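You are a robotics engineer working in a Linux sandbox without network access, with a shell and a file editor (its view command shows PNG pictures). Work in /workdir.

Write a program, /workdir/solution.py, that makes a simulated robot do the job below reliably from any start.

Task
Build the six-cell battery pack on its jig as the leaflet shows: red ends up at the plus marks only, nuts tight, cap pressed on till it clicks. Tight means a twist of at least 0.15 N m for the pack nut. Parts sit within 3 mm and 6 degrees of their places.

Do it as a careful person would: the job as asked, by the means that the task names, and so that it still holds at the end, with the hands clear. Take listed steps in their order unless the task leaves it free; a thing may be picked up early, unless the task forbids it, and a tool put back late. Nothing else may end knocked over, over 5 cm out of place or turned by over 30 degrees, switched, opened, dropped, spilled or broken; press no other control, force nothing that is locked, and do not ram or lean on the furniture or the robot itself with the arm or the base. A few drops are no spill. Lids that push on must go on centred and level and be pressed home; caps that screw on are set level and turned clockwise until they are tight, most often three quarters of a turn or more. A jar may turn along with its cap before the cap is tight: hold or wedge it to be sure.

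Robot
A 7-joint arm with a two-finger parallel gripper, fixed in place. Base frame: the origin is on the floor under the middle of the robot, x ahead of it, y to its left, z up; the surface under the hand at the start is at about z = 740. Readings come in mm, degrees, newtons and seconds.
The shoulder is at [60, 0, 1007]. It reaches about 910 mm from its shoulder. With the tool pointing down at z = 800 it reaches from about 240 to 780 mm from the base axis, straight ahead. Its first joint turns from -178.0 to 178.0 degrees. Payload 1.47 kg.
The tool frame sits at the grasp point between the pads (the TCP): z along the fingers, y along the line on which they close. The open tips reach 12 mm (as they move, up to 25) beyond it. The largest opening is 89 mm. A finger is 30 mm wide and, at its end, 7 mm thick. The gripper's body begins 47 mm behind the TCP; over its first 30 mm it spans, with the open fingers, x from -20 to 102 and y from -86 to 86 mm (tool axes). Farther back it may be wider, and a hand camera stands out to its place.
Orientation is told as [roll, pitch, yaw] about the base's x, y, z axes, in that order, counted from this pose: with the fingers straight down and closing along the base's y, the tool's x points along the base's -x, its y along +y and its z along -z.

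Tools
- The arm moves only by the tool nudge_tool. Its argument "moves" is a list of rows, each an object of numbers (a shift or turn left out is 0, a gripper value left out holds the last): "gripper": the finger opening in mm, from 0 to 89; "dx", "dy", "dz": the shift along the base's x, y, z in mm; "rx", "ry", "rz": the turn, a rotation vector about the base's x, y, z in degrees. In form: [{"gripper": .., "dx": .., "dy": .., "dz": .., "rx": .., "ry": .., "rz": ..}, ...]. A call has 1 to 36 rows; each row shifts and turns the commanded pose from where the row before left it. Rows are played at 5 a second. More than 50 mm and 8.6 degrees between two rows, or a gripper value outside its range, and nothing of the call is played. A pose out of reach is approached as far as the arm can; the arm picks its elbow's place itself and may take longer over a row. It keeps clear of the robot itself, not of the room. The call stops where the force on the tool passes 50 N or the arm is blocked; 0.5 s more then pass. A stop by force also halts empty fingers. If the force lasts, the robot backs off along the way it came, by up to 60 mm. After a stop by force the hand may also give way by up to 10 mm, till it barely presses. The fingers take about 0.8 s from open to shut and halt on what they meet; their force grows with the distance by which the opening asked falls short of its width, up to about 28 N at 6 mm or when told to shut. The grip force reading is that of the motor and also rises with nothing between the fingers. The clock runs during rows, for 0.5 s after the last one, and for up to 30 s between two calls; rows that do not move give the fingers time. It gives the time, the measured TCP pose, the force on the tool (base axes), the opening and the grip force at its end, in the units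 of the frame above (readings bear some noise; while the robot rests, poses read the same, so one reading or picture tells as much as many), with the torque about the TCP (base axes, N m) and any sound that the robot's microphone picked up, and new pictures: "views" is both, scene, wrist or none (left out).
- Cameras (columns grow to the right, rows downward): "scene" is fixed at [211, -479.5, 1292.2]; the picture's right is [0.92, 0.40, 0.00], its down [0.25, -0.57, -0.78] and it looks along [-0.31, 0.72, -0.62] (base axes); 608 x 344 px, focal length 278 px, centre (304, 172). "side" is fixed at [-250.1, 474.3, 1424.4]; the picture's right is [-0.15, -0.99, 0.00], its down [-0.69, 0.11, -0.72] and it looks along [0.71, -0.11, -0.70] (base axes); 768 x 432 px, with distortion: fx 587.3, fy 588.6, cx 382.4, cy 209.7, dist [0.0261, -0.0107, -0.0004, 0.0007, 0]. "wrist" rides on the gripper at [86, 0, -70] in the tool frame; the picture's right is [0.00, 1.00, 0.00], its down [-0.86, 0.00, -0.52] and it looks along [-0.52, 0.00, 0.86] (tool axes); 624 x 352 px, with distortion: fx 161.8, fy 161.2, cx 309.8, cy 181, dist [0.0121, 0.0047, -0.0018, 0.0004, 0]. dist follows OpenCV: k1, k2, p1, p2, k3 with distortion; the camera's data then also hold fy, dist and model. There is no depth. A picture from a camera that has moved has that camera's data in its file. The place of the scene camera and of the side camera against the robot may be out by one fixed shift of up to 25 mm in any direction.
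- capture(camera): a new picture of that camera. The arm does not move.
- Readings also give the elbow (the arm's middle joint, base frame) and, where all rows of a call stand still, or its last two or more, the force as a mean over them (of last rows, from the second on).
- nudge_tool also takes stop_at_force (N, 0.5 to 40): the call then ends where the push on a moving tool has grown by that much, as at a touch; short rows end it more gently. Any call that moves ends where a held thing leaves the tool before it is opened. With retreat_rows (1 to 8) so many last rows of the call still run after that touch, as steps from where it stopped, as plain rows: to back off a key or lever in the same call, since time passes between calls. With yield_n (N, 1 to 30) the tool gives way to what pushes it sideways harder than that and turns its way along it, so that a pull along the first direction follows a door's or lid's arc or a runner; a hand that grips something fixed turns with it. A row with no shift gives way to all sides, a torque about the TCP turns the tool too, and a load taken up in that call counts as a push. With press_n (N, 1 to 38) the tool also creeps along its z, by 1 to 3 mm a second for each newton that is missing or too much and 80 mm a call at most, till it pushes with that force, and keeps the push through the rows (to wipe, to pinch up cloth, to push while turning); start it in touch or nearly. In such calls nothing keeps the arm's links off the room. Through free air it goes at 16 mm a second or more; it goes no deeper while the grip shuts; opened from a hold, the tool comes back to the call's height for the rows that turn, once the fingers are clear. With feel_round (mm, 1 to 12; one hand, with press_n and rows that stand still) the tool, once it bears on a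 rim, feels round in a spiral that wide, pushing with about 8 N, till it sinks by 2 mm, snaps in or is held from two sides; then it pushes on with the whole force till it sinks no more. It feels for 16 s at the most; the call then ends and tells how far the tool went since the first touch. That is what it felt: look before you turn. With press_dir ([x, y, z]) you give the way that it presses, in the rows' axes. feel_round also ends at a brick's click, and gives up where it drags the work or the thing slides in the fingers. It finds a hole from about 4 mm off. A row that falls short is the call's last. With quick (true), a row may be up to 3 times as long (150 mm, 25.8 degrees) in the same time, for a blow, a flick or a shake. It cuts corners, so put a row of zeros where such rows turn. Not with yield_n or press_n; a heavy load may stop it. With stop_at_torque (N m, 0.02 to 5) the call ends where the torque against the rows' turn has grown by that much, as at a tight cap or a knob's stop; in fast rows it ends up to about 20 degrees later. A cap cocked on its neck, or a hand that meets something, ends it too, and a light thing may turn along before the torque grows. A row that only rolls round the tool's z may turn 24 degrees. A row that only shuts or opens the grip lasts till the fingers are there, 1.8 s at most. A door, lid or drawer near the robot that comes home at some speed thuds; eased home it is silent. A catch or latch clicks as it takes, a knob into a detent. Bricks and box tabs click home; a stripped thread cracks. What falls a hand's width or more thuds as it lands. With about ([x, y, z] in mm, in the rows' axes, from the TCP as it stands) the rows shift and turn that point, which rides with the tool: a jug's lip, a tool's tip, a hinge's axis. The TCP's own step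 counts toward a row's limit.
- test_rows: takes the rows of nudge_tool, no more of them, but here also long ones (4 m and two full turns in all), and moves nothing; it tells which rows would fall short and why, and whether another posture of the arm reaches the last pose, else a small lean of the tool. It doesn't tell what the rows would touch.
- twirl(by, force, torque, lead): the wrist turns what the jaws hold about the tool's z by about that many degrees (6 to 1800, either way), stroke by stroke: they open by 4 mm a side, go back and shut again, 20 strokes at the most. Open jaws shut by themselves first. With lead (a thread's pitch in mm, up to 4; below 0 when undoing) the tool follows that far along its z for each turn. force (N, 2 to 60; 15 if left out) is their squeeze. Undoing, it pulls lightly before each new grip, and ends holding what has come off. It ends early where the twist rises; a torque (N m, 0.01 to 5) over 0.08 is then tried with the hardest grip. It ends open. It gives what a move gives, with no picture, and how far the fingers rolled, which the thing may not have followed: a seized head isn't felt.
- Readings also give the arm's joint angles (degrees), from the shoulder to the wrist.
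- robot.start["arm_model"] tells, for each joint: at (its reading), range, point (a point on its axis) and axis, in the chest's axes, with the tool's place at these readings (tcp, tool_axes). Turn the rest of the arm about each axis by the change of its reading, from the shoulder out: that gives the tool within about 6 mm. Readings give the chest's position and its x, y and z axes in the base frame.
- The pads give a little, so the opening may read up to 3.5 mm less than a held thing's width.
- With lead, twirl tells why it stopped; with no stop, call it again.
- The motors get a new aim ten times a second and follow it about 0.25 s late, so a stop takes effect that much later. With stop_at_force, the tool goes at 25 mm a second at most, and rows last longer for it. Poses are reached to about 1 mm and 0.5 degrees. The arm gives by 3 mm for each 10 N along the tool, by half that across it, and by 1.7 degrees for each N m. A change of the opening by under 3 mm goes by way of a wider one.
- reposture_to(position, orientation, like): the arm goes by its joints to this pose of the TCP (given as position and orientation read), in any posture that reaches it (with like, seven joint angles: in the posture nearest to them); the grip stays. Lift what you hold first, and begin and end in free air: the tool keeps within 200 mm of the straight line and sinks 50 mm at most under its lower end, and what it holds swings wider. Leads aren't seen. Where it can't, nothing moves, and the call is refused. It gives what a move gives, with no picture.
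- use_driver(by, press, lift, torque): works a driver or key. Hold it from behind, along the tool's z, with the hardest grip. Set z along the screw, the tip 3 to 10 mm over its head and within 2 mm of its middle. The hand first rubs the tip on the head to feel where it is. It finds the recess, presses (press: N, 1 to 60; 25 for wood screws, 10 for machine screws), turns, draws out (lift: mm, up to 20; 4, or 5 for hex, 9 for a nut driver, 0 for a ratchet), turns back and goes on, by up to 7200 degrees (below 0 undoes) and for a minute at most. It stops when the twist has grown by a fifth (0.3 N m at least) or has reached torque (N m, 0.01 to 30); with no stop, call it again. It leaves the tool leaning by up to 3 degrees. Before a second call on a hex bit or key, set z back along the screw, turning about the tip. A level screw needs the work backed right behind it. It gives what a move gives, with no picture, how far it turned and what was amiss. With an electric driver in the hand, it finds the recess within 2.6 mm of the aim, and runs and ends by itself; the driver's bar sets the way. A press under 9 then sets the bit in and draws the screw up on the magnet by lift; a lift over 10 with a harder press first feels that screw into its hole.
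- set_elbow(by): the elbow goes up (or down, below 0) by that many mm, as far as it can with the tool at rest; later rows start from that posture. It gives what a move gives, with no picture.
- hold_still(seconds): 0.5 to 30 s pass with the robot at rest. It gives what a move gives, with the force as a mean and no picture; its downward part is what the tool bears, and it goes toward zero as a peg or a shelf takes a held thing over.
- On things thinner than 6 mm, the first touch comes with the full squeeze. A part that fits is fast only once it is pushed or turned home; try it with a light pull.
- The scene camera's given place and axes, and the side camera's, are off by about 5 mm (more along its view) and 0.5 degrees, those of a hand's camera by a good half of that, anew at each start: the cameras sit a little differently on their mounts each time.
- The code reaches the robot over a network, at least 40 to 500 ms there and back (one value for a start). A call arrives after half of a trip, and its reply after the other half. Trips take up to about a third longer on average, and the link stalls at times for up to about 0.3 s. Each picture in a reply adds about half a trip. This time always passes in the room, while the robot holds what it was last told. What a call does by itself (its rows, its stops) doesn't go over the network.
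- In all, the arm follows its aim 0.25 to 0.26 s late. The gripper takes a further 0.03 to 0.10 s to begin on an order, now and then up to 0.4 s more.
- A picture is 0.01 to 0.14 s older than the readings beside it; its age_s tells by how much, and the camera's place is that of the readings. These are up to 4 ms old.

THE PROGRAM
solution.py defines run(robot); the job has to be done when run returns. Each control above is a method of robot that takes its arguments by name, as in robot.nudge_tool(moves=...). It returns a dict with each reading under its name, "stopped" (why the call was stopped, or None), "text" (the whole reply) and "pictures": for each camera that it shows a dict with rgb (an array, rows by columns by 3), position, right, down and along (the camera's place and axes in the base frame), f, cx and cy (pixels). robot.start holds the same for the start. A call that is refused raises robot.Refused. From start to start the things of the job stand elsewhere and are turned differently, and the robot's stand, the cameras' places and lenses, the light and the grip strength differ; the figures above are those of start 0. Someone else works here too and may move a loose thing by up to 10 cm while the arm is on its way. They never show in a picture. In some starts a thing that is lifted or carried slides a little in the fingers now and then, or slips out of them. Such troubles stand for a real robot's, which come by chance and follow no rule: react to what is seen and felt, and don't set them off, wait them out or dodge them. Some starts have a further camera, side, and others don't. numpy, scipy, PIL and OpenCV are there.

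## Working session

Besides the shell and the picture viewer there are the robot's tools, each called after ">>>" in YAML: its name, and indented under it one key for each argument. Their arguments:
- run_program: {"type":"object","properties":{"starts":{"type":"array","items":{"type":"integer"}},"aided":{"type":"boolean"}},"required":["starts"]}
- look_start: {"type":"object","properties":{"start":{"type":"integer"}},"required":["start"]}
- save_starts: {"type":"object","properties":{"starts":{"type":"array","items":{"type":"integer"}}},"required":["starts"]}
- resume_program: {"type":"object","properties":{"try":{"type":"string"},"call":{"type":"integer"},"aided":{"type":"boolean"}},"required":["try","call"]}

Start 0 reads:
time_s: 0.0
position: [444.0, 130.5, 1006.3]
orientation: [0.0, 0.0, 0.0]
force: [-0.4, 0.2, -1.3]
wrist_torque: [0.0, -0.03, -0.05]
gripper_width: 88.7
grasp_force: 0.2
joint angles: [93.8, -34.5, -61.1, 122.9, -30.5, 77.4, -135.1]
elbow: [115.4, -143.4, 1261.2]
chest position: [0.1, -0.1, 1006.9]
chest axes: [[1.0, 0.0, 0.0], [0.0, 1.0, 0.0], [0.0, 0.0, 1.0]]
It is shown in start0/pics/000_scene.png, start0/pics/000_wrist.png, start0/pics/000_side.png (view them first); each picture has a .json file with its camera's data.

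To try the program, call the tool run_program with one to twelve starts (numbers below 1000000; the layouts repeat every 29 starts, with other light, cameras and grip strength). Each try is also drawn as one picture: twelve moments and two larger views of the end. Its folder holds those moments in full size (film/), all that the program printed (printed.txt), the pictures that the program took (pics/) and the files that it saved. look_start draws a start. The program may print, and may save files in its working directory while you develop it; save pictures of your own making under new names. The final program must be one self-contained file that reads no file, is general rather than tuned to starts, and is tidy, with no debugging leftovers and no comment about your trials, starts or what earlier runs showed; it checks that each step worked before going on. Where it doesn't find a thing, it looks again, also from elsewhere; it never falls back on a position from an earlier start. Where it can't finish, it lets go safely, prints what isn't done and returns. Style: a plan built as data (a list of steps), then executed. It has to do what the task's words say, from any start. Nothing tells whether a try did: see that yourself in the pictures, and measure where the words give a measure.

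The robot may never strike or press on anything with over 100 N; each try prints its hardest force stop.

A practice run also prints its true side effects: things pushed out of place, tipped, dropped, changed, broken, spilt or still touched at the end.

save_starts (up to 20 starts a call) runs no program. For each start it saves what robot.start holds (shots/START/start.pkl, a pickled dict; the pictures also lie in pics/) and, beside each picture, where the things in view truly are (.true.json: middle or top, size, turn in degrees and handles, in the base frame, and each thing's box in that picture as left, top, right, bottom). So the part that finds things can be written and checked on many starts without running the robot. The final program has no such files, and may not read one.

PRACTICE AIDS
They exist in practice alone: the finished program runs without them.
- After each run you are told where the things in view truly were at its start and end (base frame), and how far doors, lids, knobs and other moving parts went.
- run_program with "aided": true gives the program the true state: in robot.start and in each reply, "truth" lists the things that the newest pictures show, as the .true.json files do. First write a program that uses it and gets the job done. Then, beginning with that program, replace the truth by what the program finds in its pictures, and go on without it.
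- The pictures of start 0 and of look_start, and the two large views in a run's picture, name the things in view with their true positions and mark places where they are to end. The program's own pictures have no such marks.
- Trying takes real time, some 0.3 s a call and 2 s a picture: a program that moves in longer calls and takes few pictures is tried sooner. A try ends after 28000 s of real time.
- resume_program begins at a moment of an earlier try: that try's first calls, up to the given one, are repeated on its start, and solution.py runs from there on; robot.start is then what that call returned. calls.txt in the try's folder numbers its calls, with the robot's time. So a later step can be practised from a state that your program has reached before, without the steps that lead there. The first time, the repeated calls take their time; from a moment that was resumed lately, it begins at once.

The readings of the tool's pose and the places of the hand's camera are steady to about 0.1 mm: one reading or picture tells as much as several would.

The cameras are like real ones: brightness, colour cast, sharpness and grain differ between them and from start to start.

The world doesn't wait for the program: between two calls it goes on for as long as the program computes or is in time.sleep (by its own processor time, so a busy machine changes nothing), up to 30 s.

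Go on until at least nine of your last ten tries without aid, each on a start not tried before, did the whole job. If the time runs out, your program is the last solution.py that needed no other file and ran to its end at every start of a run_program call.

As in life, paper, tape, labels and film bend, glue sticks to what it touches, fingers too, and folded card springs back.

```bash
cd /workdir; ls -laR . | head -50; cat start0/pics/*.json; nproc; free -g
```

```text
.:
total 16
drwxr-xr-x  4 agent agent 4096 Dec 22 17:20 .
drwxr-xr-x 22 root  root  4096 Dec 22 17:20 ..
drwxr-xr-x  2 agent agent 4096 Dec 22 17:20 pics
drwxr-xr-x  3 agent agent 4096 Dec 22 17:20 start0

./pics:
total 8
drwxr-xr-x 2 agent agent 4096 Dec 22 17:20 .
drwxr-xr-x 4 agent agent 4096 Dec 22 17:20 ..

./start0:
total 12
drwxr-xr-x 3 agent agent 4096 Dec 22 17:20 .
drwxr-xr-x 4 agent agent 4096 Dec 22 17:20 ..
drwxr-xr-x 2 agent agent 4096 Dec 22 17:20 pics

./start0/pics:
total 1132
drwxr-xr-x 2 agent agent   4096 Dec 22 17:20 .
drwxr-xr-x 3 agent agent   4096 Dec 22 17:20 ..
-rw-r--r-- 1 agent agent    194 Jan  1  1970 000_scene.json
-rw-r--r-- 1 agent agent 341025 Jan  1  1970 000_scene.png
-rw-r--r-- 1 agent agent    276 Jan  1  1970 000_side.json
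-rw-r--r-- 1 agent agent 486255 Jan  1  1970 000_side.png
-rw-r--r-- 1 agent agent    271 Jan  1  1970 000_wrist.json
-rw-r--r-- 1 agent agent 304910 Jan  1  1970 000_wrist.png
{"position": [211.0, -479.5, 1292.2], "right": [0.917, 0.399, 0.0], "down": [0.2483, -0.5707, -0.7827], "along": [-0.3123, 0.7177, -0.6224], "f": 278.3, "cx": 304.0, "cy": 172.0, "age_s": 0.042}{"position": [-250.1, 474.3, 1424.4], "right": [-0.1522, -0.9883, 0.0], "down": [-0.6908, 0.1064, -0.7151], "along": [0.7068, -0.1089, -0.699], "f": 587.3, "cx": 382.4, "cy": 209.7, "fy": 588.6, "dist": [0.0261, -0.0107, -0.0004, 0.0007, 0], "model": "radial", "age_s": 0.025}{"position": [357.4, 130.1, 1076.5], "right": [-0.0001, 1.0, -0.0003], "down": [0.855, 0.0003, 0.5187], "along": [0.5187, -0.0003, -0.855], "f": 161.8, "cx": 309.8, "cy": 181.0, "fy": 161.2, "dist": [0.0121, 0.0047, -0.0018, 0.0004, 0], "model": "radial", "age_s": 0.031}2
               total        used        free      shared  buff/cache   available
Mem:               3           0           3           0           0           3
Swap:              0           0           0
```

View /workdir/start0/pics/000_scene.png

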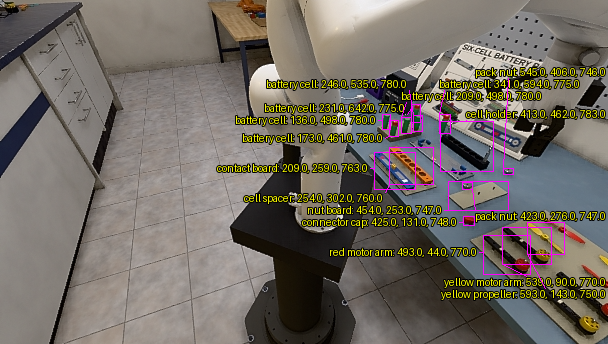

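View /workdir/start0/pics/000_wrist.png

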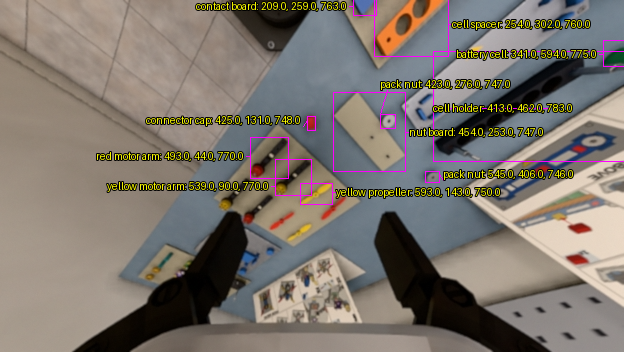

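View /workdir/start0/pics/000_side.png

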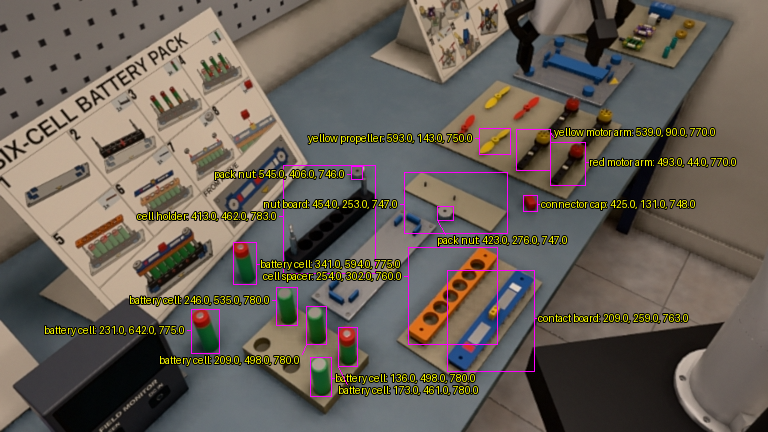

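>>> save_starts:
  starts: [0,1,2,3,4,5,6,7,8,9,10,11,12,13,14,15,16,17,18,19]

```text
shots/0: start.pkl, pics/000_scene.true.json, pics/000_wrist.true.json, pics/000_side.true.json
shots/1: start.pkl, pics/000_scene.true.json, pics/000_wrist.true.json, pics/000_side.true.json
shots/2: start.pkl, pics/000_scene.true.json, pics/000_wrist.true.json, pics/000_side.true.json
shots/3: start.pkl, pics/000_scene.true.json, pics/000_wrist.true.json, pics/000_side.true.json
shots/4: start.pkl, pics/000_scene.true.json, pics/000_wrist.true.json, pics/000_side.true.json
shots/5: start.pkl, pics/000_scene.true.json, pics/000_wrist.true.json, pics/000_side.true.json
shots/6: start.pkl, 
shots/7: start.pkl, pics/000_scene.true.json, pics/000_wrist.true.json, pics/000_side.true.json
shots/8: start.pkl, pics/000_scene.true.json, pics/000_wrist.true.json, pics/000_side.true.json
shots/9: start.pkl, pics/000_scene.true.json, pics/000_wrist.true.json, pics/000_side.true.json
shots/10: start.pkl, pics/000_scene.true.json, pics/000_wrist.true.json, pics/000_side.true.json
shots/11: start.pkl, pics/000_scene.true.json, pics/000_wrist.true.json, pics/000_side.true.json
shots/12: start.pkl, 
shots/13: start.pkl, 
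shots/14: start.pkl, pics/000_scene.true.json, pics/000_wrist.true.json, pics/000_side.true.json
shots/15: start.pkl, pics/000_scene.true.json, pics/000_wrist.true.json, pics/000_side.true.json
shots/16: start.pkl, pics/000_scene.true.json, pics/000_wrist.true.json, pics/000_side.true.json
shots/17: start.pkl, pics/000_scene.true.json, pics/000_wrist.true.json, pics/000_side.true.json
shots/18: start.pkl, pics/000_scene.true.json, pics/000_wrist.true.json, pics/000_side.true.json
shots/19: start.pkl, pics/000_scene.true.json, pics/000_wrist.true.json, pics/000_side.true.json
```

```bash
cd /workdir; ls -R shots | head -40; cat shots/0/pics/*side*.true.json; python3 -c "
import pickle
d=pickle.load(open('shots/0/start.pkl','rb'))
for k,v in d.items():
    if k!='pictures': print(k,repr(v))
for k,v in d['pictures'].items(): print(k,{a:b for a,b in v.items() if a!='rgb'})
"; python3 -V; pip list 2>/dev/null
```

```text
shots:
0
1
10
11
12
13
14
15
16
17
18
19
2
3
4
5
6
7
8
9

shots/0:
pics
start.pkl

shots/0/pics:
000_scene.json
000_scene.png
000_scene.true.json
000_side.json
000_side.png
000_side.true.json
000_wrist.json
000_wrist.png
000_wrist.true.json

shots/1:
pics
start.pkl
{"time_s": 0.0, "things": [{"name": "cell holder", "centre": [413.0, 462.0, 783.0], "size": [186.0, 30.0, 87.0], "yaw": 134.0, "tilt": 0, "foot_top_z": [740.0, 827.0], "box": [283, 165, 375, 273]}, {"name": "battery cell", "centre": [136.0, 498.0, 780.0], "size": [21.0, 21.0, 70.0], "yaw": -45.0, "tilt": 180, "foot_top_z": [745.0, 815.0], "box": [310, 357, 331, 396]}, {"name": "battery cell", "centre": [173.0, 461.0, 780.0], "size": [21.0, 21.0, 70.0], "yaw": -45.0, "tilt": 0, "foot_top_z": [745.0, 815.0], "box": [338, 327, 357, 366]}, {"name": "battery cell", "centre": [231.0, 642.0, 775.0], "size":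 [21.0, 21.0, 70.0], "yaw": -150.0, "tilt": 0, "foot_top_z": [740.0, 810.0], "box": [191, 309, 219, 353]}, {"name": "battery cell", "centre": [209.0, 498.0, 780.0], "size": [21.0, 21.0, 70.0], "yaw": -45.0, "tilt": 180, "foot_top_z": [745.0, 815.0], "box": [306, 306, 326, 344]}, {"name": "battery cell", "centre": [341.0, 594.0, 775.0], "size": [21.0, 21.0, 70.0], "yaw": 63.0, "tilt": 0, "foot_top_z": [740.0, 810.0], "box": [233, 242, 256, 284]}, {"name": "battery cell", "centre": [246.0, 535.0, 780.0], "size": [21.0, 21.0, 70.0], "yaw": -45.0, "tilt": 180, "foot_top_z": [745.0, 815.0], "box": [276, 287, 297, 325]}, {"name": "cell spacer", "centre": [254.0, 302.0, 760.0], "size": [186.0, 30.0, 10.0], "yaw": -47.0, "tilt": 0, "foot_top_z": [755.0, 765.0], "box": [408, 247, 497, 344]}, {"name": "contact board", "centre": [209.0, 259.0, 763.0], "size": [186.0, 30.0, 17.0], "yaw": -47.0, "tilt": 0, "foot_top_z": [755.0, 772.0], "box": [447, 270, 534, 371]}, {"name": "pack nut", "centre": [423.0, 276.0, 747.0], "size": [23.0, 23.0, 13.0], "yaw": -124.0, "tilt": 7, "foot_top_z": [739.0, 755.0], "box": [437, 206, 453, 220]}, {"name": "pack nut", "centre": [545.0, 406.0, 746.0], "size": [23.0, 23.0, 13.0], "yaw": -143.0, "tilt": 0, "foot_top_z": [740.0, 753.0], "box": [351, 166, 362, 179]}, {"name": "connector cap", "centre": [425.0, 131.0, 748.0], "size": [22.0, 14.0, 16.0], "yaw": -177.0, "tilt": 0, "foot_top_z": [740.0, 756.0], "box": [523, 195, 537, 211]}, {"name": "red motor arm", "centre": [493.0, 44.0, 770.0], "size": [104.0, 28.0, 30.0], "yaw": -45.0, "tilt": 0, "foot_top_z": [755.0, 786.0], "box": [550, 142, 585, 185]}, {"name": "yellow motor arm", "centre": [539.0, 90.0, 770.0], "size": [104.0, 28.0, 30.0], "yaw": -45.0, "tilt": 0, "foot_top_z": [755.0, 786.0], "box": [516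, 129, 550, 170]}, {"name": "nut board", "centre": [454.0, 253.0, 747.0], "size": [56.0, 170.0, 15.0], "yaw": -45.0, "tilt": 0, "foot_top_z": [740.0, 755.0], "box": [404, 172, 507, 233]}, {"name": "yellow propeller", "centre": [593.0, 143.0, 750.0], "size": [96.0, 15.0, 9.0], "yaw": -47.0, "tilt": 0, "foot_top_z": [746.0, 755.0], "box": [479, 128, 510, 154]}]}stopped None
text 'time_s: 0.0\nposition: [444.0, 130.5, 1006.3]\norientation: [0.0, 0.0, 0.0]\nforce: [-0.4, 0.2, -1.3]\nwrist_torque: [0.0, -0.03, -0.05]\ngripper_width: 88.7\ngrasp_force: 0.2\njoint angles: [93.8, -34.5, -61.1, 122.9, -30.5, 77.4, -135.1]\nelbow: [115.4, -143.4, 1261.2]\nchest position: [0.1, -0.1, 1006.9]\nchest axes: [[1.0, 0.0, 0.0], [0.0, 1.0, 0.0], [0.0, 0.0, 1.0]]'
time_s 0.0
position [444.0, 130.5, 1006.3]
orientation [0.0, 0.0, 0.0]
force [-0.4, 0.2, -1.3]
wrist_torque [0.0, -0.03, -0.05]
gripper_width 88.7
grasp_force 0.2
joint angles [93.8, -34.5, -61.1, 122.9, -30.5, 77.4, -135.1]
elbow [115.4, -143.4, 1261.2]
chest position [0.1, -0.1, 1006.9]
chest axes [[1.0, 0.0, 0.0], [0.0, 1.0, 0.0], [0.0, 0.0, 1.0]]
arm_model {'at': [93.8, -34.5, -61.11, 122.92, -30.55, 77.39, -135.06], 'range': [[-175.0, 175.0], [-116.0, 118.0], [-175.0, 175.0], [-3.0, 181.0], [-175.0, 175.0], [-95.0, 178.0], [-175.0, 175.0]], 'point': [[60.0, 0.0, 0.0], [60.0, 0.0, 0.0], [71.0, -165.6, 241.5], [115.5, -141.7, 255.8], [390.2, 76.8, 246.2], [390.2, 76.8, 246.2], [444.0, 130.5, 149.2]], 'axis': [[0.0, 0.0, 1.0], [-0.9978, -0.0662, 0.0], [0.0375, -0.5652, 0.8241], [-0.5298, 0.688, 0.4959], [0.6909, 0.6893, -0.2182], [-0.7063, 0.7079, -0.0001], [0.0001, 0.0, -1.0]], 'slides': [False, False, False, False, False, False, False], 'tcp': [444.0, 130.5, -0.6], 'tool_axes': [[-1.0, 0.0, -0.0001], [0.0, 1.0, 0.0], [0.0001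, 0.0, -1.0]]}
scene {'position': array([ 211. , -479.5, 1292.2]), 'right': array([0.917, 0.399, 0.   ]), 'down': array([ 0.2483, -0.5707, -0.7827]), 'along': array([-0.3123,  0.7177, -0.6224]), 'f': 278.3, 'cx': 304.0, 'cy': 172.0, 'age_s': 0.042}
wrist {'position': array([ 357.4,  130.1, 1076.5]), 'right': array([-1.e-04,  1.e+00, -3.e-04]), 'down': array([8.550e-01, 3.000e-04, 5.187e-01]), 'along': array([ 5.187e-01, -3.000e-04, -8.550e-01]), 'f': 161.8, 'cx': 309.8, 'cy': 181.0, 'fy': 161.2, 'dist': array([ 0.0121,  0.0047, -0.0018,  0.0004,  0.    ]), 'model': 'radial', 'age_s': 0.031}
side {'position': array([-250.1,  474.3, 1424.4]), 'right': array([-0.1522, -0.9883,  0.    ]), 'down': array([-0.6908,  0.1064, -0.7151]), 'along': array([ 0.7068, -0.1089, -0.699 ]), 'f': 587.3, 'cx': 382.4, 'cy': 209.7, 'fy': 588.6, 'dist': array([ 0.0261, -0.0107, -0.0004,  0.0007,  0.    ]), 'model': 'radial', 'age_s': 0.025}
Python 3.13.15
```

>>> save_starts:
  starts: [20,21,22,23,24,25,26,27,28,29,30,31,35,41,42,58]

```text
shots/20: start.pkl, pics/000_scene.true.json, pics/000_wrist.true.json, pics/000_side.true.json
shots/21: start.pkl, pics/000_scene.true.json, pics/000_wrist.true.json, pics/000_side.true.json
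shots/22: start.pkl, pics/000_scene.true.json, pics/000_wrist.true.json, pics/000_side.true.json
shots/23: start.pkl, pics/000_scene.true.json, pics/000_wrist.true.json, pics/000_side.true.json
shots/24: start.pkl, pics/000_scene.true.json, pics/000_wrist.true.json, pics/000_side.true.json
shots/25: start.pkl, pics/000_scene.true.json, pics/000_wrist.true.json, pics/000_side.true.json
shots/26: start.pkl, 
shots/27: start.pkl, 
shots/28: start.pkl, pics/000_scene.true.json, pics/000_wrist.true.json, pics/000_side.true.json
shots/29: start.pkl, pics/000_scene.true.json, pics/000_wrist.true.json, pics/000_side.true.json
shots/30: start.pkl, pics/000_scene.true.json, pics/000_wrist.true.json, pics/000_side.true.json
shots/31: start.pkl, pics/000_scene.true.json, pics/000_wrist.true.json, pics/000_side.true.json
shots/35: start.pkl, 
shots/41: start.pkl, 
shots/42: start.pkl, 
shots/58: start.pkl, pics/000_scene.true.json, pics/000_wrist.true.json, pics/000_side.true.json
```

```bash
cd /workdir; ls shots/6/pics shots/12/pics; python3 -c "
import numpy, scipy, cv2, PIL
print(numpy.__version__, scipy.__version__, cv2.__version__, PIL.__version__)
"; python3 -c "import torch" ; python3 -c "import matplotlib"; python3 -c "import sklearn"; python3 -c "import mujoco"; which gcc g++ cc
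```

```text
shots/12/pics:
000_scene.json
000_scene.png
000_side.json
000_side.png
000_wrist.json
000_wrist.png

shots/6/pics:
000_scene.json
000_scene.png
000_side.json
000_side.png
000_wrist.json
000_wrist.png
2.3.5 1.16.1 4.12.0 12.3.0Traceback (most recent call last):
  File "<string>", line 1, in <module>
    import torch
ModuleNotFoundError: No module named 'torch'
Traceback (most recent call last):
  File "<string>", line 1, in <module>
    import matplotlib
ModuleNotFoundError: No module named 'matplotlib'
Traceback (most recent call last):
  File "<string>", line 1, in <module>
    import sklearn
ModuleNotFoundError: No module named 'sklearn'
which: no gcc in (/usr/local/sbin:/usr/local/bin:/usr/sbin:/usr/bin:/sbin:/bin)
which: no g++ in (/usr/local/sbin:/usr/local/bin:/usr/sbin:/usr/bin:/sbin:/bin)
which: no cc in (/usr/local/sbin:/usr/local/bin:/usr/sbin:/usr/bin:/sbin:/bin)
```

```bash
cd /workdir; mkdir -p w; cat > w/sheet.py <<'E'
import sys,cv2,numpy as np
def sheet(files,cols,out,scale=1,labels=None):
    ims=[]
    for i,f in enumerate(files):
        im=cv2.imread(f) if isinstance(f,str) else f.copy()
        if scale!=1: im=cv2.resize(im,None,fx=scale,fy=scale,interpolation=cv2.INTER_CUBIC if scale>1 else cv2.INTER_AREA)
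        t=labels[i] if labels else (f[-32:] if isinstance(f,str) else str(i))
        cv2.putText(im,t,(3,13),0,0.45,(0,255,255),1)
        ims.append(im)
    h=max(i.shape[0] for i in ims);w=max(i.shape[1] for i in ims)
    rows=(len(ims)+cols-1)//cols
    S=np.zeros((rows*h,cols*w,3),np.uint8)
    for k,im in enumerate(ims):
        r,c=divmod(k,cols);S[r*h:r*h+im.shape[0],c*w:c*w+im.shape[1]]=im
    cv2.imwrite(out,S)
if __name__=='__main__':
    sheet(sys.argv[4:],int(sys.argv[2]),sys.argv[1],float(sys.argv[3]))
E
python3 w/sheet.py w/a.png 2 1 shots/{1,2,3,4,5,6}/pics/000_side.png
python3 - <<'E'
import pickle,cv2
d=pickle.load(open('shots/0/start.pkl','rb'))
im=d['pictures']['side']['rgb'][:,:,::-1]
cv2.imwrite('w/b.png',cv2.resize(im[0:350,0:330],None,fx=4,fy=4,interpolation=cv2.INTER_CUBIC))
E
```

```text
(no output)
```

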